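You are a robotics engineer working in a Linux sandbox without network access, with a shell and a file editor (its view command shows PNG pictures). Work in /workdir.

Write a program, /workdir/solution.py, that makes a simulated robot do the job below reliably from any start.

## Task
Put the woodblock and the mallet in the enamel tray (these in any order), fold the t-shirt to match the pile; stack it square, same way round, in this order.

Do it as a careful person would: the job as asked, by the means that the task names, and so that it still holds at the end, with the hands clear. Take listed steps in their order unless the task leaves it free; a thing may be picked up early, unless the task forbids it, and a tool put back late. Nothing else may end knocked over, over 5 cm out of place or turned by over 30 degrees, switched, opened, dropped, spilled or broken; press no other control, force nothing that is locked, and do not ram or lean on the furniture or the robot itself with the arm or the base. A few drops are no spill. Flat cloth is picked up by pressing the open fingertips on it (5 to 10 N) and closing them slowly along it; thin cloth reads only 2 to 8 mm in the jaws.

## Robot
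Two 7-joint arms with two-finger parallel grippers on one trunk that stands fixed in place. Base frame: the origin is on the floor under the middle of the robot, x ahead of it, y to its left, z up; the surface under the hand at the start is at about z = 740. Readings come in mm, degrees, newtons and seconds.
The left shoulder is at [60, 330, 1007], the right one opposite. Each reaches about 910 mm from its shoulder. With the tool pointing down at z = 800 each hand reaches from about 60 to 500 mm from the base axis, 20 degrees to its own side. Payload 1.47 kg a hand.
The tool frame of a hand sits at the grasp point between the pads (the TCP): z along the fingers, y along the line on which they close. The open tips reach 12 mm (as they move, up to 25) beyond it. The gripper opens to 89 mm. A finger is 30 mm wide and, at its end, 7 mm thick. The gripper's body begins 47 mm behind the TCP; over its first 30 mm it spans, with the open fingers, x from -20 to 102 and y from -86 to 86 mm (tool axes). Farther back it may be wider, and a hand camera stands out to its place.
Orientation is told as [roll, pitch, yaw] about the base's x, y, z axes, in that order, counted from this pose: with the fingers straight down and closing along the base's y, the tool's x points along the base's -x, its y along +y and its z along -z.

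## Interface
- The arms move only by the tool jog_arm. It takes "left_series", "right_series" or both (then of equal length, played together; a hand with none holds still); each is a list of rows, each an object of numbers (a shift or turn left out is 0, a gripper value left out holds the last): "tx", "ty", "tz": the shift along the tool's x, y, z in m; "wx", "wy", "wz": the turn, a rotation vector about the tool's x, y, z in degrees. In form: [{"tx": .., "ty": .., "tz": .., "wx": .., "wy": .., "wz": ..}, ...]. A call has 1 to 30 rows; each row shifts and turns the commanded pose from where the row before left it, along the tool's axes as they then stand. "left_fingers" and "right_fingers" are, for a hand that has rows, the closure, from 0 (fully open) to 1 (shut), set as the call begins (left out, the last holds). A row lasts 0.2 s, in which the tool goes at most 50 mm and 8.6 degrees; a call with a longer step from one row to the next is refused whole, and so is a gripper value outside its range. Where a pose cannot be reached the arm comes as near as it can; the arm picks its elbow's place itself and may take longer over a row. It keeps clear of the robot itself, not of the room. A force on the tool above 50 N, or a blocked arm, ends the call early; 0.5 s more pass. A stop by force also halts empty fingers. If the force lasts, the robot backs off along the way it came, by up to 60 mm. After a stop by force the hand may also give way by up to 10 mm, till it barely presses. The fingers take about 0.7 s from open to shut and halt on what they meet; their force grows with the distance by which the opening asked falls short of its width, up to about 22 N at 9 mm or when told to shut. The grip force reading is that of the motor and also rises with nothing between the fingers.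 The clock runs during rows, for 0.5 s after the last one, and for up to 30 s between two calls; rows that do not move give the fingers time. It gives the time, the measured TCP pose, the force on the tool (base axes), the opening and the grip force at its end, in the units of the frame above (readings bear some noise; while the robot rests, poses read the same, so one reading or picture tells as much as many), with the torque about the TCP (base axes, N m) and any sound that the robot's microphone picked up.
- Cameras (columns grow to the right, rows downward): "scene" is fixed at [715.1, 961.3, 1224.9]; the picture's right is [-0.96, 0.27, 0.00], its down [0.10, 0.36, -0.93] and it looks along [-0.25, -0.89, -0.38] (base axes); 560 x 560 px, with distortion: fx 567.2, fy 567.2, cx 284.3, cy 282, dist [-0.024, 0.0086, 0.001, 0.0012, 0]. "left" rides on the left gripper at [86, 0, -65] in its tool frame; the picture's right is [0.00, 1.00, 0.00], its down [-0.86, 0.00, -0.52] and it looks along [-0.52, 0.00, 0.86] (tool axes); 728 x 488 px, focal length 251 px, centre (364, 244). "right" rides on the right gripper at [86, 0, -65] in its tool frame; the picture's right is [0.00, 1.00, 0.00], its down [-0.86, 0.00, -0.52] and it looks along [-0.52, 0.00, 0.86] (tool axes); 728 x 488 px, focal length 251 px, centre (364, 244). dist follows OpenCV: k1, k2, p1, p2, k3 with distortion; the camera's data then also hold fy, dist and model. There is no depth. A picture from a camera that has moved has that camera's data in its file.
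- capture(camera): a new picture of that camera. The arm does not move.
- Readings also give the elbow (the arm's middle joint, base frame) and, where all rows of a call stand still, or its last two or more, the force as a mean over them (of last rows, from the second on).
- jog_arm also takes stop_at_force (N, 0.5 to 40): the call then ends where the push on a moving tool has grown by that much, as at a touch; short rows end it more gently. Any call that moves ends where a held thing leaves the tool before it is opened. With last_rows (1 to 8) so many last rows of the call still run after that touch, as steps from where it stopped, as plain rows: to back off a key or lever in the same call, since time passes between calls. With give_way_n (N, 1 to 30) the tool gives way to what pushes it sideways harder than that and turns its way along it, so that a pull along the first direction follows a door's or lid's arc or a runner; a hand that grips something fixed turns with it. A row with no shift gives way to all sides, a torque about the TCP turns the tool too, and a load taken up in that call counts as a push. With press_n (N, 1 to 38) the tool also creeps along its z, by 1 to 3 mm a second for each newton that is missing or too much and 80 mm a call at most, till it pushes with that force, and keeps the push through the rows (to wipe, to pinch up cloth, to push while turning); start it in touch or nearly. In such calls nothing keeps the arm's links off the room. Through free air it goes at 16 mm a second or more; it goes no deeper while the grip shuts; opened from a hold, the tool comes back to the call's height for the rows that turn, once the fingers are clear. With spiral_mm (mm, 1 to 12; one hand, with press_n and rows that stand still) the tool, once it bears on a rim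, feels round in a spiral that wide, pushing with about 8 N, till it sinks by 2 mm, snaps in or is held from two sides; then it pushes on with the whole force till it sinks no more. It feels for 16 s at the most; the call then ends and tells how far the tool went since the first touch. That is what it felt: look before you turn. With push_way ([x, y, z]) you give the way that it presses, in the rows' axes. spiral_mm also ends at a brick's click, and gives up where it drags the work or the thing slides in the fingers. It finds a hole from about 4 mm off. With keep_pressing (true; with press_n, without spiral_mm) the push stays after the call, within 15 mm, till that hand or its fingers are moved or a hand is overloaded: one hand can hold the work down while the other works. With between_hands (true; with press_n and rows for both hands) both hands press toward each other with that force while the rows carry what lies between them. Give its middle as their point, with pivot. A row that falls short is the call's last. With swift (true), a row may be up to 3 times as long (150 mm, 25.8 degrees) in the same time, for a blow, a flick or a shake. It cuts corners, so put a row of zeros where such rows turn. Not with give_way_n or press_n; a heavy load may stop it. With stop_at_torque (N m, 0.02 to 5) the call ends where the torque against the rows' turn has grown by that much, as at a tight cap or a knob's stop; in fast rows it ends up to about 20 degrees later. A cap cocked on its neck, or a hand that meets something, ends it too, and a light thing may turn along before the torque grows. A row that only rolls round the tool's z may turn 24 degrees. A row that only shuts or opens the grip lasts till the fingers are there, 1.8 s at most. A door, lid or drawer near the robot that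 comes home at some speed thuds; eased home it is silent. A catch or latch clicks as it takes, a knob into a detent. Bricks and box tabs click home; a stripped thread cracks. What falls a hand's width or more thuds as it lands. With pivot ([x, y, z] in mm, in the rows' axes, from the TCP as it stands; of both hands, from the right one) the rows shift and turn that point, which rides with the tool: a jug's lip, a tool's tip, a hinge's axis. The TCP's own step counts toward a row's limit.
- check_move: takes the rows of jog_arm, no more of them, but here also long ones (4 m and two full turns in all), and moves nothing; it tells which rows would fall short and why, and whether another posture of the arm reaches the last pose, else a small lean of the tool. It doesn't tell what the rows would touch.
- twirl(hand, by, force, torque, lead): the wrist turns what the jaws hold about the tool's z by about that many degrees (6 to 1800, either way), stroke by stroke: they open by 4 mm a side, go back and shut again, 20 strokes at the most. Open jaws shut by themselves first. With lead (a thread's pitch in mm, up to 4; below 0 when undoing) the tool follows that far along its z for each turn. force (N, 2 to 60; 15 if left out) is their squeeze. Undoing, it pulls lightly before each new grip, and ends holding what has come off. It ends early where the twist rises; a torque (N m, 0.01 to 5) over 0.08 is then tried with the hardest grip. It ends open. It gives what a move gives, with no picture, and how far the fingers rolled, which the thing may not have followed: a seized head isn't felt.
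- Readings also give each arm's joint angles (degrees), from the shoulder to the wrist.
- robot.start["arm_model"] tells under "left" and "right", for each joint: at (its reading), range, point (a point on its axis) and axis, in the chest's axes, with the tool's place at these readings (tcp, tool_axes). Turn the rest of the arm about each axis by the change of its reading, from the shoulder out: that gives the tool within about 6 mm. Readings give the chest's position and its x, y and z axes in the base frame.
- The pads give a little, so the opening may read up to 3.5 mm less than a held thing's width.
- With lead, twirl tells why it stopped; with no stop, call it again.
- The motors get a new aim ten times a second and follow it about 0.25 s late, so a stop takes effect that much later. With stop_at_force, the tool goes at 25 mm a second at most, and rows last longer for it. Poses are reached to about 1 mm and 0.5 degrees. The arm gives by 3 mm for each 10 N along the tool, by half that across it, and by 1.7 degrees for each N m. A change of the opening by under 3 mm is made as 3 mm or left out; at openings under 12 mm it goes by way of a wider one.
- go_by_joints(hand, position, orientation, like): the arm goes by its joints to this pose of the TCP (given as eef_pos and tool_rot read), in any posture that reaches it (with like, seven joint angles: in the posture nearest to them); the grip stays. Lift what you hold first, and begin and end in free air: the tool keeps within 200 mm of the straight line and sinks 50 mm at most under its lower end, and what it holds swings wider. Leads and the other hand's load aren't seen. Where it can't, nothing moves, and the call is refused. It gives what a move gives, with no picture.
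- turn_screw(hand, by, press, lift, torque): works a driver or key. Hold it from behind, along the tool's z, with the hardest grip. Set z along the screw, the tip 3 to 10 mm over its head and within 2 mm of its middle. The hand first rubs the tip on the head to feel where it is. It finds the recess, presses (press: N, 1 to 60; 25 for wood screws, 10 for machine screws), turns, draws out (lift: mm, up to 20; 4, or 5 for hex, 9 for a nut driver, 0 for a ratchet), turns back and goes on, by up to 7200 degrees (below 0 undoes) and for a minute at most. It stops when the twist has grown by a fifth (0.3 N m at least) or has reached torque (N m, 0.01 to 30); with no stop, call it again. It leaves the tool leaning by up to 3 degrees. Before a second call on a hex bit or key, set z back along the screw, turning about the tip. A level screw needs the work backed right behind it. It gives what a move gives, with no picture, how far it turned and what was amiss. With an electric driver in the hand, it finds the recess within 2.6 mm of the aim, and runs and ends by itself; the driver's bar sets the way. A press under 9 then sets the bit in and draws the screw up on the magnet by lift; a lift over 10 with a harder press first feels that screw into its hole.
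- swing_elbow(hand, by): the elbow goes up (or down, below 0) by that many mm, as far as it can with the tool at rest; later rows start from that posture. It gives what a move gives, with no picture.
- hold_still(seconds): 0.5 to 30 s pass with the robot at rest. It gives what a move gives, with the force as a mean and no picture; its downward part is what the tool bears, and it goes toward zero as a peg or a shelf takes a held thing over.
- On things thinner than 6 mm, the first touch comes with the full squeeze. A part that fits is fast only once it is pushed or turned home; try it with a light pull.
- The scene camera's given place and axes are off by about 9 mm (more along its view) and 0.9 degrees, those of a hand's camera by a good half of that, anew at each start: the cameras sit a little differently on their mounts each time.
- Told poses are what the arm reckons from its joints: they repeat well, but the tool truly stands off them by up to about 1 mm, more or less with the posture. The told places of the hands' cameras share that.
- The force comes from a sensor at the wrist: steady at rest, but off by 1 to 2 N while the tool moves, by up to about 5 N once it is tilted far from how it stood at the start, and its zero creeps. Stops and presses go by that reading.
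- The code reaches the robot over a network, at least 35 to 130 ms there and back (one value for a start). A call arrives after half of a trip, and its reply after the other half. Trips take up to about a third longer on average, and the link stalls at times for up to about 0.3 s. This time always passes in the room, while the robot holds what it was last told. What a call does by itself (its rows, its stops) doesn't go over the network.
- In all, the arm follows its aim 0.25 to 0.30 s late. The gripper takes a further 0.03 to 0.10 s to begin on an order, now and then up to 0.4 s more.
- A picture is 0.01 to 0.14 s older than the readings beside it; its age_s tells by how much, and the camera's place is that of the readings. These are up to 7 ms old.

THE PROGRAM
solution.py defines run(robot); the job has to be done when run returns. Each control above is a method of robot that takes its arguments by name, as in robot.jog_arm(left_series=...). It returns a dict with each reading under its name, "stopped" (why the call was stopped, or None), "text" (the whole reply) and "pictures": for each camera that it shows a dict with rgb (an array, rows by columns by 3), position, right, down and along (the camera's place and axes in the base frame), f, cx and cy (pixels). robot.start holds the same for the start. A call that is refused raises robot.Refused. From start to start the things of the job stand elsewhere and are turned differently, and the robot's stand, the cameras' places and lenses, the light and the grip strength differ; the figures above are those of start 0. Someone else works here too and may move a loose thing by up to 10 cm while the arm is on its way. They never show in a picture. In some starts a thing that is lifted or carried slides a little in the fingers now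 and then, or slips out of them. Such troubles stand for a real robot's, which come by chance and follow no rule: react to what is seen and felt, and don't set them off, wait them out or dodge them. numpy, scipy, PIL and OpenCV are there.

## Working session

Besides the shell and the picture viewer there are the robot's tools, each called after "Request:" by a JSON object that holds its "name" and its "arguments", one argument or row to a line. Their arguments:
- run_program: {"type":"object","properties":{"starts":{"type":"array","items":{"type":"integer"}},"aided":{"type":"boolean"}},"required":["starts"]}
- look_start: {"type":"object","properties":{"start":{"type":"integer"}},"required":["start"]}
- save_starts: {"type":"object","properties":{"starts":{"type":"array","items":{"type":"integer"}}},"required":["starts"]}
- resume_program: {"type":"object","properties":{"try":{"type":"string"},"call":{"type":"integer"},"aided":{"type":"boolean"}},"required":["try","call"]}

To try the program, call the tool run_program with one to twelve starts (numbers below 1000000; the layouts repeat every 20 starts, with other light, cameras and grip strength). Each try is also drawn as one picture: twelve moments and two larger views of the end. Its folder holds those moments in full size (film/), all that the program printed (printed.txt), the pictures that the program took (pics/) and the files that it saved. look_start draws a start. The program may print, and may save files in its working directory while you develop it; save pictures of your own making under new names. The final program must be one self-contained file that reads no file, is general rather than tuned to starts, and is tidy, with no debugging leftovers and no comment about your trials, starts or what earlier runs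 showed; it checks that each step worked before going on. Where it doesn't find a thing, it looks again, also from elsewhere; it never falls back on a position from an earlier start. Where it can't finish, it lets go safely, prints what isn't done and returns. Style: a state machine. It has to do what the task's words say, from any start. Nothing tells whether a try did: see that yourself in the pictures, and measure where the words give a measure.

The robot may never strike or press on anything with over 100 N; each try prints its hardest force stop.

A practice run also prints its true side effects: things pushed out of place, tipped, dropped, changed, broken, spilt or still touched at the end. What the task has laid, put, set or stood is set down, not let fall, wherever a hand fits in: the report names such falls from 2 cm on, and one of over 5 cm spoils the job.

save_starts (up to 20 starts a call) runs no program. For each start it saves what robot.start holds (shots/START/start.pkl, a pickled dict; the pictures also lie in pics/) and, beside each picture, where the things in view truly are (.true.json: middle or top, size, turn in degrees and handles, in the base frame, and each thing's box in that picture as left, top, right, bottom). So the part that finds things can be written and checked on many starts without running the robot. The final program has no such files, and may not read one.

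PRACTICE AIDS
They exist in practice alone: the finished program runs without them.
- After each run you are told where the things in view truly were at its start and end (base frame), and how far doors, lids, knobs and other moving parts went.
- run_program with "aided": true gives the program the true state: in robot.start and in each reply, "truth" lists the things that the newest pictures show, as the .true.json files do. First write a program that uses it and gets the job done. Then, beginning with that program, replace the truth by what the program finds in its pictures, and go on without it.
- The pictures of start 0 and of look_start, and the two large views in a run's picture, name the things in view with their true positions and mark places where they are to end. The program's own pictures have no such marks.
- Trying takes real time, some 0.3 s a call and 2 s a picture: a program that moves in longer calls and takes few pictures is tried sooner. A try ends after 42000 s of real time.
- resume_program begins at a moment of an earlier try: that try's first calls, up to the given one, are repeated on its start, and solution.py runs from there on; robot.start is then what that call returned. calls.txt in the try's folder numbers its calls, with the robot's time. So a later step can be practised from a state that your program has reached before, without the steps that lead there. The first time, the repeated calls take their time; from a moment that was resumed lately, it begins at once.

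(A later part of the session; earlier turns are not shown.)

Request:
{"name": "run_program", "arguments": {
  "starts": [0,1,3,6,9,12,4,5,8,10,15,18],
  "aided": true
}}

```text
start 0: the program crashed; ended at 72 s after 54 calls; force stops 0; side effects: ts tee on the floor; picture: runs/004_start0/film.png
truly, at the start (base frame, mm): woodblock middle [381.0, 151.0, 765.0], turned -57.0 degrees; tray top [502.0, 377.0, 744.0], turned -100.0 degrees; mallet middle [620.0, 209.0, 760.0], turned -90.0 degrees; yellow t-shirt middle [538.0, -93.0, 771.0], its own corners (two of the hem, then the upper outer ends) [[615.0, -86.0, 741.0], [543.0, -96.0, 741.0], [487.0, 8.0, 741.0], [592.0, -168.0, 741.0]], the middle of its top edge [453.0, -69.0, 745.0], 21% lying open; enamel tray middle [502.0, 377.0, 752.0], turned -100.0 degrees; folded yellow t-shirt middle [540.0, -437.0, 771.0], turned -81.0 degrees; folded yellow t-shirt middle [552.0, -426.0, 750.0], turned -83.0 degrees
truly, at the end (base frame, mm): woodblock middle [465.0, 417.0, 769.0], turned -100.0 degrees; tray top [502.0, 377.0, 744.0], turned -100.0 degrees; mallet middle [497.0, 345.0, 764.0], turned -100.0 degrees; folded yellow t-shirt middle [540.0, -437.0, 771.0], turned -81.0 degrees; folded yellow t-shirt middle [552.0, -426.0, 750.0], turned -83.0 degrees

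   SHORT right [323. 132. 765.   0.   0.   0.] [ 331. -207. 1096.   -0.    0.   -0.] 
[ 2190| 45.1] lay       l:[691,-131,1101,0,33,-26] F[-4,0,0] w3.2 e297 r:[333,-207,1096,0,0,0] F[4,0,0] w6.4 e-510 
   SHORT left [ 693. -132. 1251.   -0.   33.  -26.] [ 693. -129. 1106.    0.   33.  -26.] 
   SHORT right [ 331. -207. 1246.   -0.    0.   -0.] [ 333. -206. 1127.   -0.    0.   -0.] 
[ 2452| 47.5] release   l:[693,-129,1106,0,33,-26] F[-1,1,0] w40.5 e298 r:[333,-206,1127,0,0,0] F[0,0,0] w39.6 e-499 
   SHORT left [ 530.   77. 1160.    0.  -14.    0.] [ 5.800e+02  6.800e+01  1.145e+03  1.000e+00 -1.000e+00 -8.000e+00] 
   SHORT right [ 530. -173. 1160.    0.  -14.    0.] [ 484. -219. 1154.    0.  -11.   -0.] 
   truth laid1 [[414, -266, 3], [282, -58, 12], [128, -218, 19], [307, -208, 4], [192, -146, 2]] 72.0 0.27
[ 2714| 56.3] down      l:[279,-79,739,123,0,0] F[-1,1,5] w45.3 e300 r:[396,-261,738,-58,0,0] F[-3,-1,10] w46.7 e-300 
[ 2760| 58.0] pinch     l:[280,-77,737,122,0,0] F[0,0,0] w0.0 e300 r:[395,-261,739,-58,0,0] F[1,0,1] w0.0 e-304 stopped in row 4 (right hand): the held thing left the tool; the commanded pose is now the
   SHORT left [ 360.   60. 1235.   90.    0.    0.] [ 206. -126.  893.  123.    0.   -0.] 
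   SHORT right [ 360. -156. 1235.  -90.    0.    0.] [ 306. -317.  924.  -58.    0.    0.] 
[ 2808| 59.8] lift2     l:[206,-126,892,123,0,0] F[0,0,0] w0.0 e292 r:[306,-318,924,-58,0,0] F[0,0,0] w0.0 e-478 
   truth hang2 [[414, -266, 3], [282, -58, 12], [128, -218, 19], [307, -208, 4], [192, -146, 2]] 72.0 0.27
[ 2986| 65.8] lay2      l:[734,61,756,90,8,-3] F[0,0,0] w0.0 e335 r:[734,-156,756,-90,3,1] F[0,0,0] w0.0 e-243 
[ 3044| 68.0] release   l:[734,62,905,90,8,-3] F[0,0,0] w40.0 e304 r:[734,-156,905,-90,3,1] F[1,0,-1] w40.0 e-254 
   SHORT left [ 530.   77. 1160.    0.  -14.    0.] [ 5.810e+02  1.090e+02  1.094e+03  2.300e+01 -8.000e+00 -1.000e+00] 
   SHORT right [ 530. -173. 1160.    0.  -14.    0.] [ 570. -203. 1109.  -18.  -11.   -0.] 
Traceback (most recent call last):
  File "solution.py", line 308, in run
    K = look(a, xe, cy, "laid2")
  File "solution.py", line 209, in look
    return np.array(t["own_corners"] + [t["neck"]])[:, :2]
                    ~^^^^^^^^^^^^^^^
TypeError: 'NoneType' object is not subscriptable

start 1: the program ran to its end; ended at 151 s after 89 calls; force stops 0; side effects: none; picture: runs/004_start1/film.png
truly, at the start (base frame, mm): woodblock middle [318.0, 261.0, 765.0], turned -63.0 degrees; tray top [473.0, 467.0, 744.0], turned -68.0 degrees; mallet middle [529.0, 252.0, 760.0], turned 118.0 degrees; yellow t-shirt middle [488.0, 7.0, 771.0], its own corners (two of the hem, then the upper outer ends) [[565.0, 14.0, 741.0], [493.0, 4.0, 741.0], [437.0, 108.0, 741.0], [542.0, -68.0, 741.0]], the middle of its top edge [403.0, 31.0, 745.0], 21% lying open; folded yellow t-shirt middle [439.0, -394.0, 771.0], turned -97.0 degrees; folded yellow t-shirt middle [449.0, -398.0, 750.0], turned -99.0 degrees
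truly, at the end (base frame, mm): woodblock middle [417.0, 482.0, 769.0], turned -68.0 degrees; tray top [473.0, 467.0, 744.0], turned -68.0 degrees; mallet middle [484.0, 438.0, 764.0], turned 113.0 degrees; yellow t-shirt middle [367.0, 47.0, 759.0], its own corners (two of the hem, then the upper outer ends) [[267.0, 54.0, 769.0], [283.0, 49.0, 754.0], [354.0, 5.0, 766.0], [385.0, 65.0, 758.0]], the middle of its top edge [264.0, 41.0, 772.0], 20% lying open
, 750], [444, 14, 743]] 779.0 0.69
[ 2424| 57.1] down      l:[631,166,741,91,0,0] F[0,0,4] w45.2 e247 r:[635,-118,741,-89,0,0] F[0,-1,5] w45.6 e-169 
[ 2749| 63.3] pinch     l:[632,165,742,91,1,0] F[0,-1,6] w4.0 e247 r:[635,-117,743,-89,0,0] F[0,0,6] w3.6 e-170 
[ 2943| 67.9] lift2     l:[649,194,1236,90,26,-6] F[0,-1,0] w4.0 e302 r:[650,-90,1237,-90,28,11] F[0,0,-1] w3.2 e-244 
   truth hang2 [[651, -107, 1234], [647, 203, 1242], [678, 217, 904], [647, -142, 920], [637, 50, 839]] 1260.0 0.15
[ 3188| 73.4] lay2      l:[287,193,757,90,0,0] F[0,0,0] w4.0 e349 r:[287,-89,758,-90,0,0] F[0,0,0] w3.2 e-317 
[ 3253| 75.7] release   l:[286,193,907,90,0,0] F[0,0,0] w40.0 e421 r:[286,-89,908,-90,0,0] F[0,0,0] w40.4 e-443 
   truth laid2 [[266, -106, 757], [263, 199, 757], [579, 276, 742], [542, -142, 741], [671, 46, 742]] 765.0 0.92
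[ 3322| 86.0] down      l:[582,262,741,1,1,0] F[-1,-1,6] w45.2 e290 r:[281,192,742,0,0,0] F[0,0,5] w45.6 e-158 
[ 3614| 92.2] pinch     l:[583,261,743,1,1,0] F[0,-1,6] w4.4 e304 r:[282,192,743,0,0,0] F[0,-1,6] w4.8 e-159 
[ 3759| 95.8] fold      l:[584,13,769,1,0,0] F[0,0,0] w4.0 e225 r:[281,81,760,0,0,0] F[0,0,0] w4.4 e-225 
[ 3839| 98.1] release   l:[583,1,918,1,0,0] F[0,0,-1] w40.0 e236 r:[281,69,911,0,0,0] F[0,0,0] w39.6 e-285 
   truth side [[245, -84, 756], [260, 48, 761], [566, -1, 761], [535, -144, 741], [662, 54, 742]] 769.0 0.67
[ 3905|107.2] down      l:[265,-76,742,1,0,0] F[0,1,11] w46.0 e228 r:[538,-128,742,1,0,0] F[-1,-1,6] w45.6 e-263 
[ 4000|109.1] pinch     l:[266,-76,743,1,0,0] F[1,0,8] w4.0 e229 r:[538,-127,743,1,0,0] F[0,0,6] w4.0 e-263 
[ 4147|112.5] fold      l:[262,14,758,1,0,0] F[1,-1,0] w4.0 e277 r:[534,76,766,1,0,0] F[-1,0,0] w4.0 e-187 
[ 4217|115.6] release   l:[261,25,908,1,0,0] F[0,0,0] w40.0 e332 r:[534,88,914,1,0,0] F[0,0,0] w39.6 e-202 
   truth side [[240, 42, 773], [255, 39, 756], [562, 6, 750], [530, 82, 754], [654, 45, 742]] 791.0 0.39
[ 4282|131.8] down      l:[663,121,741,271,1,-10] F[0,-1,0] w60.1 e211 r:[664,-19,741,-270,0,10] F[0,0,0] w60.1 e-170 
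[ 4324|133.8] pinch     l:[663,121,743,271,0,-10] F[-4,0,8] w2.0 e211 r:[665,-18,743,-270,0,10] F[-1,-1,5] w2.3 e-171 
[ 4390|137.2] half      l:[286,116,777,271,0,-10] F[0,0,0] w2.0 e366 r:[287,-20,778,-270,0,10] F[0,0,0] w2.3 e-300 
[ 4441|139.4] release   l:[274,116,927,271,0,-10] F[0,0,0] w40.0 e458 r:[275,-21,928,-270,0,10] F[0,0,0] w40.4 e-413 
   truth half [[267, 54, 769], [283, 49, 754], [354, 5, 766], [385, 65, 758], [264, 41, 772]] 791.0 0.2

start 3: the program ran to its end; ended at 146 s after 88 calls; force stops 0; side effects: none; picture: runs/004_start3/film.png
truly, at the start (base frame, mm): woodblock middle [322.0, 293.0, 765.0], turned 92.0 degrees; tray top [477.0, 525.0, 744.0], turned -90.0 degrees; mallet middle [475.0, 303.0, 760.0], turned 133.0 degrees; yellow t-shirt middle [488.0, 57.0, 771.0], its own corners (two of the hem, then the upper outer ends) [[565.0, 64.0, 741.0], [493.0, 54.0, 741.0], [437.0, 158.0, 741.0], [542.0, -18.0, 741.0]], the middle of its top edge [403.0, 81.0, 745.0], 21% lying open; folded yellow t-shirt middle [463.0, -288.0, 771.0], turned -80.0 degrees; folded yellow t-shirt middle [474.0, -276.0, 750.0], turned -83.0 degrees; enamel tray middle [477.0, 525.0, 752.0], turned -90.0 degrees
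truly, at the end (base frame, mm): woodblock middle [432.0, 559.0, 769.0], turned 90.0 degrees; tray top [477.0, 525.0, 744.0], turned -90.0 degrees; mallet middle [478.0, 492.0, 764.0], turned 90.0 degrees; yellow t-shirt middle [607.0, 91.0, 754.0], its own corners (two of the hem, then the upper outer ends) [[702.0, 99.0, 744.0], [704.0, -27.0, 757.0], [567.0, 53.0, 750.0], [578.0, 137.0, 759.0]], the middle of its top edge [732.0, 106.0, 755.0], 35% lying open
253, 764], [714, -43, 757], [400, -123, 741], [439, 272, 741], [303, 103, 742]] 771.0 0.89
[ 3389| 84.3] down      l:[701,242,741,0,0,0] F[-1,0,5] w45.5 e447 r:[441,259,744,0,2,3] F[0,-1,9] w45.5 e-114 
[ 3676| 89.9] pinch     l:[702,240,742,-1,1,0] F[0,-1,7] w3.1 e448 r:[441,259,746,0,2,3] F[0,-1,6] w4.7 e-115 
[ 3761| 91.8] fold      l:[698,139,757,0,0,0] F[0,0,0] w3.1 e378 r:[437,123,759,0,0,0] F[0,0,0] w4.4 e-194 
[ 3832| 94.2] release   l:[699,126,907,0,0,0] F[0,0,0] w39.3 e337 r:[438,112,909,0,-1,0] F[0,0,0] w39.5 e-227 
   SHORT right [ 480.  -23. 1160.    0.  -14.    0.] [ 476.  -27. 1148.    0.  -14.   -0.] 
   truth side [[723, 125, 765], [723, -27, 757], [412, -118, 741], [440, 122, 754], [308, 106, 742]] 773.0 0.69
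   SHORT left [ 412. -104.  870.   -0.    0.    0.] [406. -80. 886.  -0.  -1.   0.] 
   SHORT left [ 412. -104.  737.   -0.    0.    0.] [407. -83. 864.   0.  -1.   0.] 
   SHORT right [707. -17. 740.  -0.   5.   3.] [707. -15. 834.  -0.   6.   3.] 
[ 3865|101.4] down      l:[407,-83,864,0,-1,0] F[0,0,0] w44.7 e325 r:[707,-15,835,0,6,3] F[0,0,2] w44.7 e-238 
[ 3869|102.6] pinch     l:[408,-83,863,0,-1,0] F[0,0,0] w0.0 e325 r:[706,-17,828,0,5,3] F[0,0,0] w0.0 e-239 
[ 3892|105.5] fold      l:[412,161,767,0,0,0] F[0,0,0] w0.0 e514 r:[708,73,759,0,16,9] F[0,0,-1] w0.0 e-213 
[ 3936|108.5] release   l:[413,172,917,0,0,0] F[0,0,0] w40.0 e528 r:[708,84,909,0,16,9] F[0,0,0] w40.0 e-211 
   SHORT right [ 480.  -23. 1160.    0.  -14.    0.] [ 4.910e+02 -3.000e+01  1.145e+03 -0.000e+00 -1.200e+01  1.000e+00] 
   truth side [[723, 125, 765], [723, -27, 757], [412, -118, 741], [440, 121, 754], [308, 106, 742]] 772.0 0.69
[ 4023|124.6] down      l:[313,177,740,270,0,-10] F[0,-1,4] w60.1 e335 r:[313,37,741,-270,0,10] F[0,0,1] w60.1 e-261 
[ 4074|126.0] pinch     l:[315,176,744,270,1,-10] F[1,0,8] w2.3 e338 r:[314,39,744,-270,1,10] F[0,0,8] w2.3 e-263 
[ 4220|130.2] half      l:[692,177,774,270,-1,-10] F[0,0,0] w2.3 e246 r:[692,34,775,-270,8,14] F[0,0,-1] w2.3 e-253 
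   SHORT left [706. 175. 928. 270.  -0. -10.] [706. 177. 922. 270.  -1. -10.] 
[ 4265|133.2] release   l:[706,177,922,270,-1,-10] F[0,0,0] w40.3 e262 r:[705,35,924,-270,8,14] F[0,0,-1] w40.3 e-246 
   SHORT left [ 480.  227. 1160.    0.  -14.    0.] [ 478.  231. 1157.    7.  -14.    0.] 
   SHORT right [ 480.  -23. 1160.    0.  -14.    0.] [ 476.  -30. 1149.  -14.  -14.   -0.] 
   truth half [[702, 99, 744], [704, -27, 757], [567, 53, 750], [578, 137, 759], [732, 106, 755]] 785.0 0.35

start 6: the program ran to its end; ended at 148 s after 89 calls; force stops 0; side effects: none; picture: runs/004_start6/film.png
truly, at the start (base frame, mm): woodblock middle [327.0, 285.0, 765.0], turned -99.0 degrees; tray top [376.0, 508.0, 744.0], turned -83.0 degrees; mallet middle [545.0, 320.0, 760.0], turned -128.0 degrees; yellow t-shirt middle [438.0, 57.0, 771.0], its own corners (two of the hem, then the upper outer ends) [[515.0, 64.0, 741.0], [443.0, 54.0, 741.0], [387.0, 158.0, 741.0], [492.0, -18.0, 741.0]], the middle of its top edge [353.0, 81.0, 745.0], 21% lying open; folded yellow t-shirt middle [400.0, -361.0, 771.0], turned -91.0 degrees; enamel tray middle [376.0, 508.0, 752.0], turned -83.0 degrees; folded yellow t-shirt middle [410.0, -359.0, 750.0], turned -93.0 degrees
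truly, at the end (base frame, mm): woodblock middle [328.0, 536.0, 769.0], turned -83.0 degrees; tray top [376.0, 508.0, 744.0], turned -83.0 degrees; mallet middle [379.0, 476.0, 764.0], turned -83.0 degrees; yellow t-shirt middle [340.0, 114.0, 763.0], its own corners (two of the hem, then the upper outer ends) [[235.0, 102.0, 765.0], [234.0, 106.0, 763.0], [356.0, 128.0, 769.0], [375.0, 93.0, 756.0]], the middle of its top edge [316.0, 181.0, 758.0], 21% lying open
 57, 742]] 782.0 0.69
[ 2767| 69.5] down      l:[568,215,741,93,0,1] F[0,0,4] w44.9 e448 r:[582,-73,740,-87,0,0] F[0,-1,6] w45.2 e-193 
[ 3043| 75.1] pinch     l:[569,214,742,93,0,0] F[-1,0,6] w4.4 e448 r:[582,-73,742,-87,0,0] F[0,0,7] w4.0 e-193 
[ 3234| 79.0] lift2     l:[599,243,1234,90,18,-3] F[0,0,-1] w4.0 e383 r:[601,-40,1234,-90,24,13] F[0,0,-1] w4.0 e-265 
   truth hang2 [[600, -52, 1234], [598, 253, 1242], [603, 274, 897], [682, -86, 918], [664, 104, 842]] 1251.0 0.19
[ 3413| 83.8] lay2      l:[233,247,757,90,0,0] F[0,0,0] w4.0 e523 r:[233,-41,757,-90,0,0] F[0,0,0] w3.6 e-295 
[ 3465| 86.0] release   l:[234,246,907,90,0,0] F[0,0,0] w40.0 e579 r:[234,-40,907,-90,0,0] F[0,-1,0] w39.6 e-397 
   truth laid2 [[235, -51, 758], [236, 255, 762], [498, 274, 741], [498, -88, 741], [617, 111, 742]] 772.0 0.86
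[ 3523| 94.3] down      l:[497,261,741,0,0,0] F[-1,1,10] w46.0 e574 r:[252,246,741,-1,0,0] F[0,-1,8] w45.2 e-98 
[ 3625| 96.1] pinch     l:[497,261,744,0,0,0] F[0,0,6] w7.5 e574 r:[253,247,743,-1,0,0] F[1,-1,7] w2.9 e-98 
[ 3718| 97.9] fold      l:[496,118,761,0,0,0] F[0,0,0] w7.5 e491 r:[251,132,759,0,0,-1] F[0,-1,0] w2.9 e-171 
[ 3795|100.2] release   l:[497,107,911,0,0,0] F[0,0,0] w39.6 e473 r:[251,121,909,0,0,-1] F[0,0,-1] w39.6 e-250 
   truth side [[224, -27, 758], [219, 111, 756], [499, 123, 749], [486, -87, 741], [610, 116, 742]] 783.0 0.62
[ 3844|107.4] down      l:[239,-16,741,0,0,0] F[-1,1,10] w45.6 e338 r:[487,-74,742,0,0,0] F[0,0,4] w45.2 e-175 
[ 3943|109.4] pinch     l:[239,-16,743,0,0,0] F[0,0,6] w3.6 e339 r:[488,-73,743,0,0,0] F[0,0,7] w4.8 e-176 
[ 4074|111.9] fold      l:[240,71,759,0,0,0] F[0,0,0] w3.6 e428 r:[485,122,762,0,-1,0] F[0,-1,1] w4.8 e-111 
[ 4166|114.2] release   l:[241,83,908,-1,0,0] F[0,0,0] w39.6 e507 r:[485,136,911,0,-1,0] F[0,0,-1] w40.0 e-134 
   truth side [[213, 98, 767], [213, 103, 765], [494, 116, 748], [474, 119, 777], [603, 111, 743]] 794.0 0.4
[ 4258|129.6] down      l:[609,171,740,270,0,-10] F[0,0,2] w59.5 e393 r:[606,30,738,-270,0,10] F[-1,0,4] w60.1 e-81 
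[ 4308|131.2] pinch     l:[610,171,743,270,0,-10] F[-1,0,8] w2.0 e394 r:[606,30,742,-270,0,10] F[-1,-1,7] w0.0 e-83 
[ 4392|134.6] half      l:[255,171,777,270,0,-10] F[0,0,0] w2.0 e210 r:[255,30,776,-270,0,10] F[0,0,0] w0.0 e-162 
[ 4433|136.9] release   l:[243,172,926,270,0,-10] F[0,0,0] w40.0 e187 r:[244,30,927,-270,0,10] F[0,0,0] w40.0 e-211 
   truth half [[235, 102, 765], [234, 106, 763], [356, 128, 769], [375, 93, 756], [316, 181, 758]] 819.0 0.21

start 9: the program ran to its end; ended at 123 s after 87 calls; force stops 0; side effects: none; picture: runs/004_start9/film.png
truly, at the start (base frame, mm): woodblock middle [404.0, 242.0, 765.0], turned -31.0 degrees; tray top [482.0, 417.0, 744.0], turned -104.0 degrees; mallet middle [573.0, 206.0, 760.0], turned -58.0 degrees; yellow t-shirt middle [538.0, -43.0, 771.0], its own corners (two of the hem, then the upper outer ends) [[615.0, -36.0, 741.0], [543.0, -46.0, 741.0], [487.0, 58.0, 741.0], [592.0, -118.0, 741.0]], the middle of its top edge [453.0, -19.0, 745.0], 21% lying open; folded yellow t-shirt middle [469.0, -435.0, 771.0], turned -89.0 degrees; folded yellow t-shirt middle [479.0, -431.0, 750.0], turned -92.0 degrees; enamel tray middle [482.0, 417.0, 752.0], turned -104.0 degrees
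truly, at the end (base frame, mm): woodblock middle [447.0, 461.0, 769.0], turned -104.0 degrees; tray top [482.0, 417.0, 744.0], turned -104.0 degrees; mallet middle [474.0, 385.0, 764.0], turned -103.0 degrees; yellow t-shirt middle [683.0, -138.0, 755.0], its own corners (two of the hem, then the upper outer ends) [[563.0, -225.0, 742.0], [775.0, -180.0, 741.0], [833.0, -146.0, 744.0], [488.0, -109.0, 748.0]], the middle of its top edge [716.0, -42.0, 742.0], 38% lying open
3,-29] F[0,0,1] w0.0 e351 r:[625,-243,892,-76,2,1] F[-1,0,0] w0.0 e-456 
   SHORT left [ 782.  -63. 1100.  -71.   43.  -29.] [771. -63. 952. -71.  43. -29.] 
   SHORT right [ 6.370e+02 -2.420e+02  1.042e+03 -7.600e+01  2.000e+00  1.000e+00] [ 637. -241.  922.  -76.    2.    0.] 
[ 3150|101.5] release   l:[771,-63,953,-71,43,-29] F[0,0,1] w40.0 e349 r:[637,-241,922,-76,2,0] F[0,0,0] w40.0 e-448 
   SHORT left [ 530.  127. 1160.    0.  -14.    0.] [768. -58. 955. -70.  42. -29.] 
   SHORT right [ 530. -123. 1160.    0.  -14.    0.] [ 623. -246.  938.  -71.    1.    0.] 
   truth side [[563, -225, 742], [775, -180, 741], [833, -146, 744], [488, -109, 748], [716, -42, 742]] 790.0 0.38
   SHORT left [793. -39. 951. 122.  11.  -7.] [796. -29. 953.  21.  28. -19.] 
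   SHORT right [ 490. -132.  947. -284.    0.    0.] [ 541. -207.  942. -177.    1.   -0.] 
   SHORT left [693. -57. 870. 185.   0.  -7.] [795. -29. 952.  23.  28. -19.] 
   SHORT right [ 554.  -70.  870. -355.   10.    1.] [ 538. -203.  939. -184.    1.    0.] 
   SHORT left [693. -57. 741. 185.   0.  -7.] [787. -30. 935.  37.  26. -17.] 
   SHORT right [ 554.  -70.  740. -355.   10.    1.] [ 540. -186.  916. -206.    2.    1.] 
[ 3191|109.5] down      l:[787,-30,936,37,26,-17] F[0,0,1] w59.5 e302 r:[540,-186,916,-206,2,1] F[0,0,0] w60.2 e-364 
[ 3198|111.0] pinch     l:[787,-30,934,37,26,-17] F[0,0,1] w0.0 e302 r:[539,-185,914,-205,2,1] F[0,0,0] w0.0 e-364 
   SHORT left [ 703. -167.  768.  185.   11.   11.] [781. -30. 924.  46.  24. -17.] 
   SHORT right [ 564. -180.  768. -355.    7.   31.] [ 541. -175.  900. -220.    3.    0.] 
[ 3206|112.0] half      l:[781,-30,924,46,24,-17] F[0,0,1] w0.0 e300 r:[541,-175,900,-220,3,0] F[0,0,0] w0.0 e-359 
   SHORT left [ 782.  -42. 1074.   46.   24.  -17.] [780. -31. 927.  46.  24. -17.] 
   SHORT right [ 542. -187. 1050. -220.    3.    0.] [ 542. -187.  931. -220.    3.    0.] 
[ 3219|114.0] release   l:[780,-31,928,46,24,-17] F[0,0,0] w40.0 e299 r:[542,-187,931,-220,3,0] F[0,0,0] w40.0 e-348 
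   SHORT left [ 802. -147. 1000.  185.    0.    0.] [780. -31. 927.  47.  24. -17.] 
   SHORT right [ 463. -179. 1000. -355.    0.    0.] [ 538. -187.  934. -226.    3.    0.] 
   SHORT left [ 530.  127. 1160.    0.  -14.    0.] [ 560.  130. 1132.    5.   -9.   -2.] 
   SHORT right [ 530. -123. 1160.    0.  -14.    0.] [ 528. -144. 1140.  -20.  -13.    0.] 
   truth half [[563, -225, 742], [775, -180, 741], [833, -146, 744], [488, -109, 748], [716, -42, 742]] 790.0 0.38

start 12: the program ran to its end; ended at 151 s after 88 calls; force stops 1, the hardest at 79 N; side effects: none; picture: runs/004_start12/film.png
truly, at the start (base frame, mm): woodblock middle [403.0, 308.0, 765.0], turned -31.0 degrees; tray top [443.0, 528.0, 744.0], turned -89.0 degrees; mallet middle [623.0, 343.0, 760.0], turned 107.0 degrees; yellow t-shirt middle [488.0, 57.0, 771.0], its own corners (two of the hem, then the upper outer ends) [[565.0, 64.0, 741.0], [493.0, 54.0, 741.0], [437.0, 158.0, 741.0], [542.0, -18.0, 741.0]], the middle of its top edge [403.0, 81.0, 745.0], 21% lying open; folded yellow t-shirt middle [430.0, -260.0, 771.0], turned -85.0 degrees; folded yellow t-shirt middle [442.0, -252.0, 750.0], turned -87.0 degrees; enamel tray middle [443.0, 528.0, 752.0], turned -89.0 degrees
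truly, at the end (base frame, mm): woodblock middle [397.0, 561.0, 769.0], turned -89.0 degrees; tray top [443.0, 528.0, 744.0], turned -89.0 degrees; mallet middle [443.0, 497.0, 764.0], turned 92.0 degrees; yellow t-shirt middle [609.0, 76.0, 753.0], its own corners (two of the hem, then the upper outer ends) [[703.0, 89.0, 744.0], [699.0, -26.0, 753.0], [551.0, -25.0, 767.0], [581.0, 145.0, 750.0]], the middle of its top edge [730.0, 105.0, 754.0], 32% lying open
2, 759], [713, -35, 757], [398, -126, 747], [407, 314, 752], [302, 93, 743]] 765.0 0.95
[ 3335| 91.2] down      l:[690,240,741,1,0,0] F[-1,-1,6] w45.2 e457 r:[406,299,744,1,4,8] F[-1,-1,6] w45.2 e-108 
[ 3450| 93.8] pinch     l:[691,240,742,1,1,0] F[0,-1,8] w3.6 e459 r:[406,299,744,2,4,8] F[0,0,5] w4.8 e-110 
[ 3614| 97.4] fold      l:[693,124,759,1,0,0] F[0,0,0] w3.6 e377 r:[413,48,767,1,0,0] F[0,0,0] w4.8 e-234 
[ 3690| 99.6] release   l:[693,112,909,1,0,0] F[0,0,-1] w39.6 e335 r:[412,36,916,1,0,0] F[0,0,0] w39.6 e-272 
   SHORT right [ 480.  -23. 1160.    0.  -14.    0.] [ 474.  -29. 1152.    0.  -14.   -0.] 
   truth side [[721, 99, 756], [721, -21, 753], [409, -124, 746], [422, 45, 755], [307, 98, 743]] 771.0 0.66
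   SHORT left [ 409. -110.  870.    2.    0.    0.] [401. -82. 888.   1.  -1.   0.] 
   SHORT left [ 409. -110.  737.    2.    0.    0.] [403. -86. 866.   1.  -1.   0.] 
   SHORT right [705. -11. 741.   2.   8.   4.] [704. -14. 829.   2.   8.   4.] 
[ 3725|107.0] down      l:[403,-86,866,1,-1,0] F[0,0,0] w45.2 e329 r:[704,-14,829,2,8,4] F[0,0,-1] w44.8 e-243 
[ 3733|108.4] pinch     l:[402,-86,865,2,-1,0] F[0,0,0] w0.0 e329 r:[706,-13,829,2,8,4] F[0,0,0] w0.0 e-243 
[ 3772|111.3] fold      l:[399,175,769,2,0,0] F[0,0,0] w0.0 e542 r:[703,94,760,2,15,10] F[0,0,0] w0.0 e-202 
[ 3842|114.5] release   l:[399,187,920,2,0,0] F[0,0,0] w40.0 e549 r:[702,106,909,2,15,10] F[0,0,0] w40.0 e-197 
   SHORT right [ 480.  -23. 1160.    0.  -14.    0.] [ 4.960e+02 -2.900e+01  1.143e+03  0.000e+00 -1.200e+01  1.000e+00] 
   truth side [[720, 95, 749], [721, -21, 752], [409, -124, 746], [422, 45, 755], [307, 98, 743]] 771.0 0.66
[ 3927|130.8] down      l:[308,168,740,272,0,-10] F[0,0,0] w60.0 e334 r:[311,27,741,-268,0,10] F[0,1,2] w60.0 e-261 
[ 3967|131.9] pinch     l:[308,168,742,272,0,-10] F[0,0,2] w13.6 e335 r:[314,28,744,-268,0,10] F[0,0,2] w2.4 e-261 stopped in row 3 (left hand): the force on the tool passed its limit at 79 N (the readings
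[ 4101|135.4] half      l:[687,178,780,272,0,-10] F[0,0,0] w2.4 e245 r:[690,37,778,-268,8,14] F[0,0,0] w2.4 e-243 
[ 4178|138.4] release   l:[698,178,929,272,0,-10] F[0,0,0] w40.4 e260 r:[703,38,927,-268,8,15] F[0,0,0] w40.4 e-238 
   SHORT left [ 480.  227. 1160.    0.  -14.    0.] [ 476.  231. 1157.    7.  -13.    0.] 
   SHORT right [ 480.  -23. 1160.    0.  -14.    0.] [ 477.  -30. 1151.  -13.  -13.    0.] 
   truth half [[703, 89, 744], [699, -26, 753], [551, -25, 767], [581, 145, 750], [730, 105, 754]] 794.0 0.32

start 4: the program ran to its end; ended at 150 s after 88 calls; force stops 1, the hardest at 62 N; side effects: none; picture: runs/004_start4/film.png
truly, at the start (base frame, mm): woodblock middle [441.0, 156.0, 765.0], turned -122.0 degrees; tray top [479.0, 340.0, 744.0], turned -73.0 degrees; mallet middle [636.0, 159.0, 760.0], turned 67.0 degrees; yellow t-shirt middle [542.0, -67.0, 771.0], its own corners (two of the hem, then the upper outer ends) [[465.0, -74.0, 741.0], [537.0, -64.0, 741.0], [593.0, -168.0, 741.0], [488.0, 9.0, 741.0]], the middle of its top edge [627.0, -91.0, 745.0], 20% lying open; enamel tray middle [479.0, 340.0, 752.0], turned -73.0 degrees; folded yellow t-shirt middle [489.0, -463.0, 771.0], turned -94.0 degrees; folded yellow t-shirt middle [499.0, -463.0, 750.0], turned -96.0 degrees
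truly, at the end (base frame, mm): woodblock middle [427.0, 359.0, 769.0], turned -73.0 degrees; tray top [479.0, 340.0, 744.0], turned -73.0 degrees; mallet middle [488.0, 309.0, 764.0], turned 107.0 degrees; yellow t-shirt middle [661.0, -66.0, 758.0], its own corners (two of the hem, then the upper outer ends) [[748.0, -64.0, 750.0], [745.0, -68.0, 756.0], [673.0, -132.0, 754.0], [704.0, -85.0, 768.0]], the middle of its top edge [763.0, -77.0, 770.0], 22% lying open
 162. 870.  -1.   0.  -0.] [428. 127. 892.  -2.  -1.   0.] 
[ 3024| 89.0] down      l:[748,99,742,-1,9,-3] F[0,-1,3] w44.8 e266 r:[430,162,741,-1,0,0] F[0,-1,5] w45.4 e-147 
[ 3097| 90.4] pinch     l:[749,98,743,-1,9,-4] F[0,-1,5] w3.2 e266 r:[430,163,742,-1,0,0] F[0,-1,6] w5.1 e-148 
[ 3296| 94.4] fold      l:[746,-14,760,-1,16,-8] F[0,0,1] w3.2 e248 r:[426,-64,766,-1,0,0] F[0,0,0] w4.5 e-260 
[ 3375| 97.5] release   l:[746,-26,909,-1,16,-8] F[0,0,0] w40.3 e238 r:[425,-76,916,-1,0,0] F[0,0,0] w40.3 e-308 
   SHORT left [ 530.   77. 1160.    0.  -14.    0.] [ 583.  102. 1108.   -0.   -8.   -2.] 
   SHORT right [ 530. -173. 1160.    0.  -14.    0.] [ 515. -184. 1136.   -0.  -12.    0.] 
   truth side [[767, -42, 768], [766, -188, 742], [464, -203, 742], [434, -67, 770], [351, -35, 742]] 777.0 0.66
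   SHORT left [ 464. -189.  870.   -1.    0.    0.] [ 455. -141.  897.   -1.   -1.   -0.] 
   SHORT right [ 750. -178.  870.   -1.    6.    1.] [ 746. -187.  887.   -1.    4.    1.] 
[ 3470|107.3] down      l:[465,-191,741,-1,0,0] F[0,0,8] w48.0 e170 r:[752,-177,741,-1,6,2] F[0,0,3] w45.1 e-362 
[ 3536|108.7] pinch     l:[465,-192,744,-1,0,-1] F[0,-1,7] w7.7 e170 r:[753,-176,743,-1,6,2] F[0,0,6] w3.2 e-361 
[ 3679|111.3] fold      l:[465,-59,760,-1,0,0] F[0,-1,1] w4.5 e259 r:[752,-79,759,-1,11,4] F[0,0,0] w3.2 e-323 
[ 3773|113.6] release   l:[466,-46,909,-1,0,0] F[0,0,0] w39.0 e283 r:[752,-67,908,-1,11,4] F[0,0,-1] w40.3 e-295 
   SHORT left [ 530.   77. 1160.    0.  -14.    0.] [ 518.   85. 1140.    0.  -13.   -0.] 
   truth side [[773, -60, 760], [770, -64, 774], [470, -73, 756], [430, -83, 754], [354, -57, 742]] 790.0 0.42
[ 3861|130.3] down      l:[354,30,740,269,0,-10] F[0,0,0] w60.2 e311 r:[355,-110,740,-271,1,10] F[0,0,4] w60.5 e-90 
[ 3904|131.4] pinch     l:[355,29,743,269,0,-10] F[0,0,1] w0.6 e312 r:[358,-110,744,-271,1,10] F[0,0,3] w3.8 e-91 stopped in row 3 (left hand): the force on the tool passed its limit at 62 N (the readings
[ 4068|135.0] half      l:[742,23,777,269,13,-16] F[0,0,0] w0.6 e309 r:[739,-116,778,-271,5,12] F[0,0,0] w3.8 e-156 
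[ 4158|137.4] release   l:[755,23,928,269,14,-16] F[0,0,1] w39.7 e297 r:[751,-117,928,-271,6,12] F[0,0,0] w40.0 e-206 
   SHORT left [ 530.   77. 1160.    0.  -14.    0.] [ 521.   92. 1142.   28.  -13.   -0.] 
   SHORT right [ 530. -173. 1160.    0.  -14.    0.] [ 526. -185. 1148.  -20.  -13.    0.] 
   truth half [[748, -64, 750], [745, -68, 756], [673, -132, 754], [704, -85, 768], [763, -77, 770]] 790.0 0.22

start 5: the program ran to its end; ended at 151 s after 88 calls; force stops 0; side effects: none; picture: runs/004_start5/film.png
truly, at the start (base frame, mm): woodblock middle [327.0, 236.0, 765.0], turned -157.0 degrees; tray top [365.0, 470.0, 744.0], turned -101.0 degrees; mallet middle [525.0, 239.0, 760.0], turned 74.0 degrees; yellow t-shirt middle [442.0, 33.0, 771.0], its own corners (two of the hem, then the upper outer ends) [[365.0, 26.0, 741.0], [437.0, 36.0, 741.0], [493.0, -68.0, 741.0], [388.0, 109.0, 741.0]], the middle of its top edge [527.0, 9.0, 745.0], 20% lying open; folded yellow t-shirt middle [364.0, -358.0, 771.0], turned -87.0 degrees; folded yellow t-shirt middle [375.0, -352.0, 750.0], turned -90.0 degrees; washing tub middle [674.0, -334.0, 782.0], turned -93.0 degrees; enamel tray middle [365.0, 470.0, 752.0], turned -101.0 degrees
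truly, at the end (base frame, mm): woodblock middle [329.0, 512.0, 769.0], turned -101.0 degrees; tray top [365.0, 470.0, 744.0], turned -101.0 degrees; mallet middle [359.0, 438.0, 764.0], turned 79.0 degrees; yellow t-shirt middle [567.0, 51.0, 756.0], its own corners (two of the hem, then the upper outer ends) [[642.0, 63.0, 765.0], [638.0, 32.0, 752.0], [590.0, -69.0, 754.0], [534.0, 120.0, 765.0]], the middle of its top edge [677.0, 54.0, 742.0], 26% lying open
.5 e270 r:[547,-56,741,-90,-1,0] F[-2,-1,10] w46.0 e-144 
[ 2699| 67.0] pinch     l:[545,221,742,90,0,0] F[-1,0,8] w3.9 e271 r:[547,-55,743,-90,0,0] F[-1,1,7] w3.9 e-146 
[ 2860| 70.5] lift2     l:[258,188,1234,90,0,0] F[0,0,-1] w3.9 e380 r:[260,-84,1235,-90,0,0] F[0,0,0] w3.9 e-397 
   truth hang2 [[259, 210, 1247], [260, -95, 1240], [246, -111, 896], [211, 246, 921], [197, 66, 851]] 1254.0 0.21
[ 3050| 74.7] lay2      l:[632,191,756,90,0,0] F[0,0,0] w3.9 e264 r:[633,-86,756,-90,0,0] F[0,0,0] w3.9 e-141 
[ 3114| 77.0] release   l:[632,190,906,90,0,0] F[0,0,-1] w40.0 e276 r:[632,-85,906,-90,0,0] F[0,0,0] w40.0 e-167 
   truth laid2 [[661, 210, 755], [653, -98, 747], [339, -81, 741], [370, 215, 741], [243, 67, 745]] 764.0 0.92
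[ 3175| 85.7] down      l:[644,200,740,-1,0,0] F[-1,0,7] w45.5 e273 r:[367,203,742,-2,0,0] F[-1,1,9] w46.0 e-100 
[ 3273| 87.5] pinch     l:[644,200,742,-1,0,0] F[1,-1,7] w3.6 e274 r:[368,204,745,-2,0,1] F[0,1,8] w5.7 e-102 
[ 3375| 89.3] fold      l:[640,90,758,-2,0,0] F[0,0,0] w3.6 e238 r:[365,100,758,-2,0,-1] F[0,1,0] w5.7 e-155 
[ 3466| 92.4] release   l:[641,78,907,-2,0,0] F[0,0,0] w39.5 e245 r:[366,90,907,-2,0,-1] F[0,0,0] w39.5 e-222 
   truth side [[659, 89, 769], [656, -80, 748], [345, -70, 741], [372, 106, 749], [244, 89, 743]] 774.0 0.64
   SHORT left [345. -56. 870.  -1.   0.   0.] [341. -28. 891.  -2.  -1.   0.] 
[ 3533|101.8] down      l:[345,-59,741,-2,0,0] F[-2,0,9] w45.5 e222 r:[641,-71,741,-1,0,-1] F[-1,1,5] w45.5 e-292 
[ 3873|107.4] pinch     l:[347,-60,744,-1,0,-1] F[1,-1,7] w6.0 e224 r:[641,-70,743,-1,0,0] F[-1,2,7] w3.1 e-291 
[ 4010|110.0] fold      l:[347,27,757,-2,0,1] F[0,0,0] w5.7 e265 r:[640,23,755,-1,-1,0] F[0,1,0] w2.9 e-236 
[ 4095|113.1] release   l:[348,38,907,-2,0,1] F[0,0,0] w39.5 e313 r:[643,35,904,-1,-1,0] F[0,0,0] w40.0 e-212 
   truth side [[660, 69, 769], [657, 23, 762], [350, 25, 749], [373, 85, 749], [245, 71, 743]] 776.0 0.42
[ 4172|130.2] down      l:[252,139,742,268,-1,-9] F[0,0,0] w60.1 e286 r:[247,-5,741,-272,-1,10] F[0,0,0] w59.5 e-156 
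[ 4222|131.8] pinch     l:[253,139,742,268,0,-9] F[1,2,7] w2.9 e287 r:[250,-5,743,-272,0,10] F[0,0,8] w3.6 e-157 
[ 4335|136.1] half      l:[638,127,778,268,-1,-10] F[0,0,0] w2.9 e343 r:[633,-11,777,-271,0,10] F[0,1,0] w3.1 e-101 
[ 4386|139.1] release   l:[651,127,927,268,-1,-10] F[0,0,0] w40.0 e337 r:[646,-11,927,-271,0,10] F[0,1,0] w39.5 e-134 
   truth half [[642, 63, 765], [638, 32, 752], [590, -69, 754], [534, 120, 765], [677, 54, 742]] 785.0 0.26

start 8: the program ran to its end; ended at 148 s after 88 calls; force stops 0; side effects: none; picture: runs/004_start8/film.png
truly, at the start (base frame, mm): woodblock middle [301.0, 141.0, 765.0], turned 91.0 degrees; tray top [420.0, 337.0, 744.0], turned -92.0 degrees; mallet middle [512.0, 154.0, 760.0], turned 127.0 degrees; yellow t-shirt middle [442.0, -67.0, 771.0], its own corners (two of the hem, then the upper outer ends) [[365.0, -74.0, 741.0], [437.0, -64.0, 741.0], [493.0, -168.0, 741.0], [388.0, 9.0, 741.0]], the middle of its top edge [527.0, -91.0, 745.0], 20% lying open; folded yellow t-shirt middle [393.0, -419.0, 771.0], turned -84.0 degrees; folded yellow t-shirt middle [405.0, -411.0, 750.0], turned -87.0 degrees; enamel tray middle [420.0, 337.0, 752.0], turned -92.0 degrees; washing tub middle [722.0, -396.0, 782.0], turned -70.0 degrees
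truly, at the end (base frame, mm): woodblock middle [376.0, 373.0, 769.0], turned 88.0 degrees; tray top [420.0, 337.0, 744.0], turned -92.0 degrees; mallet middle [422.0, 305.0, 764.0], turned 88.0 degrees; yellow t-shirt middle [551.0, -41.0, 754.0], its own corners (two of the hem, then the upper outer ends) [[642.0, -41.0, 755.0], [638.0, -55.0, 753.0], [573.0, -107.0, 755.0], [535.0, 82.0, 750.0]], the middle of its top edge [660.0, -42.0, 744.0], 26% lying open
  -0. 780.  -0.   0.  21.] 
   SHORT right [362.   6. 758.  -1.   0.  30.] [362.  11. 769.  -1.   0.  24.] 
[ 3794| 93.4] fold      l:[640,0,780,0,0,21] F[0,0,-1] w3.6 e149 r:[362,11,769,-1,0,24] F[0,0,0] w5.6 e-463 
   SHORT left [640. -12. 930.  -0.   0.  21.] [639.  -3. 790.  -1.   0.  21.] 
   SHORT right [362.  -1. 919.  -1.   0.  24.] [362.  -2. 799.  -1.   0.  24.] 
[ 3854| 95.3] release   l:[639,-3,790,-1,0,21] F[0,0,0] w39.6 e150 r:[362,-1,799,-1,0,24] F[0,0,0] w39.6 e-482 
   truth side [[662, -7, 763], [655, -191, 749], [354, -224, 747], [364, 13, 751], [240, -28, 744]] 799.0 0.7
[ 3917|104.2] down      l:[355,-211,741,0,0,0] F[0,2,7] w45.6 e169 r:[640,-178,740,0,0,0] F[-1,0,6] w45.2 e-447 
[ 4039|106.5] pinch     l:[356,-212,743,0,0,-1] F[0,0,7] w5.2 e170 r:[640,-177,742,-1,0,0] F[1,1,7] w3.6 e-448 
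   SHORT left [356. -45. 762.  -1.  -0. -30.] [355. -55. 783.  -0.  -0. -24.] 
   SHORT right [640. -79. 759.  -1.  -0. -30.] [640. -91. 776.  -0.  -0. -21.] 
[ 4196|109.7] fold      l:[355,-55,783,0,0,-24] F[0,0,0] w5.2 e334 r:[640,-91,776,0,0,-21] F[0,0,0] w3.6 e-303 
   SHORT left [355. -43. 933.  -0.  -0. -24.] [355. -43. 813.  -0.  -0. -24.] 
   SHORT right [640. -79. 926.  -0.  -0. -21.] [640. -91. 781.  -0.  -0. -21.] 
[ 4237|111.6] release   l:[355,-43,813,0,0,-24] F[0,0,0] w40.4 e357 r:[640,-91,781,0,0,-21] F[0,0,0] w39.6 e-302 
   truth side [[666, -28, 761], [661, -63, 759], [349, -68, 753], [370, 0, 751], [247, -39, 744]] 799.0 0.47
[ 4306|127.3] down      l:[252,27,741,270,0,-10] F[0,0,4] w60.0 e159 r:[251,-111,741,-271,0,10] F[0,1,2] w60.0 e-352 
   SHORT right [ 250. -113.  739. -271.    0.   10.] [ 254. -108.  737. -271.    0.   10.] 
[ 4365|129.2] pinch     l:[254,25,744,270,0,-11] F[0,1,11] w3.2 e159 r:[254,-108,743,-271,0,10] F[0,0,13] w4.8 e-351 
   SHORT left [638.  23. 778. 269. -30. -10.] [614.  23. 839. 270. -24. -10.] 
   SHORT right [ 637. -117.  778. -271.  -30.   10.] [ 621. -120.  808. -271.  -27.   10.] 
[ 4456|132.8] half      l:[615,23,839,270,-24,-10] F[0,0,-1] w2.8 e223 r:[621,-119,808,-271,-27,10] F[0,1,0] w4.0 e-231 
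   SHORT left [626.  23. 989. 270. -24. -10.] [614.  23. 841. 270. -24. -10.] 
   SHORT right [ 633. -120.  958. -271.  -27.   10.] [ 629. -120.  832. -271.  -27.   10.] 
[ 4486|134.6] release   l:[614,23,841,270,-24,-10] F[0,0,0] w40.0 e220 r:[629,-120,832,-271,-27,10] F[0,1,0] w40.0 e-261 
   truth half [[642, -41, 755], [638, -55, 753], [573, -107, 755], [535, 82, 750], [660, -42, 744]] 779.0 0.26

start 10: the program ran to its end; ended at 153 s after 89 calls; force stops 0; side effects: none; picture: runs/004_start10/film.png
truly, at the start (base frame, mm): woodblock middle [347.0, 340.0, 765.0], turned 14.0 degrees; tray top [415.0, 513.0, 744.0], turned -96.0 degrees; mallet middle [578.0, 264.0, 760.0], turned -46.0 degrees; yellow t-shirt middle [492.0, 83.0, 771.0], its own corners (two of the hem, then the upper outer ends) [[415.0, 76.0, 741.0], [487.0, 86.0, 741.0], [543.0, -18.0, 741.0], [438.0, 158.0, 741.0]], the middle of its top edge [577.0, 59.0, 745.0], 20% lying open; folded yellow t-shirt middle [438.0, -318.0, 771.0], turned -69.0 degrees; folded yellow t-shirt middle [447.0, -310.0, 750.0], turned -72.0 degrees; enamel tray middle [415.0, 513.0, 752.0], turned -96.0 degrees
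truly, at the end (base frame, mm): woodblock middle [353.0, 250.0, 765.0], turned 23.0 degrees; tray top [415.0, 513.0, 744.0], turned -96.0 degrees; mallet middle [413.0, 480.0, 764.0], turned -96.0 degrees; yellow t-shirt middle [577.0, 107.0, 753.0], its own corners (two of the hem, then the upper outer ends) [[696.0, 260.0, 742.0], [709.0, 84.0, 753.0], [574.0, 51.0, 760.0], [413.0, 108.0, 750.0]], the middle of its top edge [641.0, 44.0, 772.0], 40% lying open
 F[0,0,0] w3.7 e-199 
[ 3269| 81.5] release   l:[684,245,906,90,0,0] F[0,0,0] w39.7 e402 r:[685,-43,905,-90,0,0] F[0,0,0] w39.7 e-211 
   SHORT right [ 480.  -23. 1160.    0.  -14.    0.] [ 492.  -33. 1140.   -6.  -13.    0.] 
   truth laid2 [[707, 261, 748], [710, -58, 746], [408, -52, 741], [374, 233, 786], [291, 93, 742]] 790.0 0.9
[ 3344| 90.1] down      l:[691,248,740,0,0,0] F[0,0,5] w45.6 e446 r:[376,220,745,1,0,0] F[0,0,11] w51.5 e-133 
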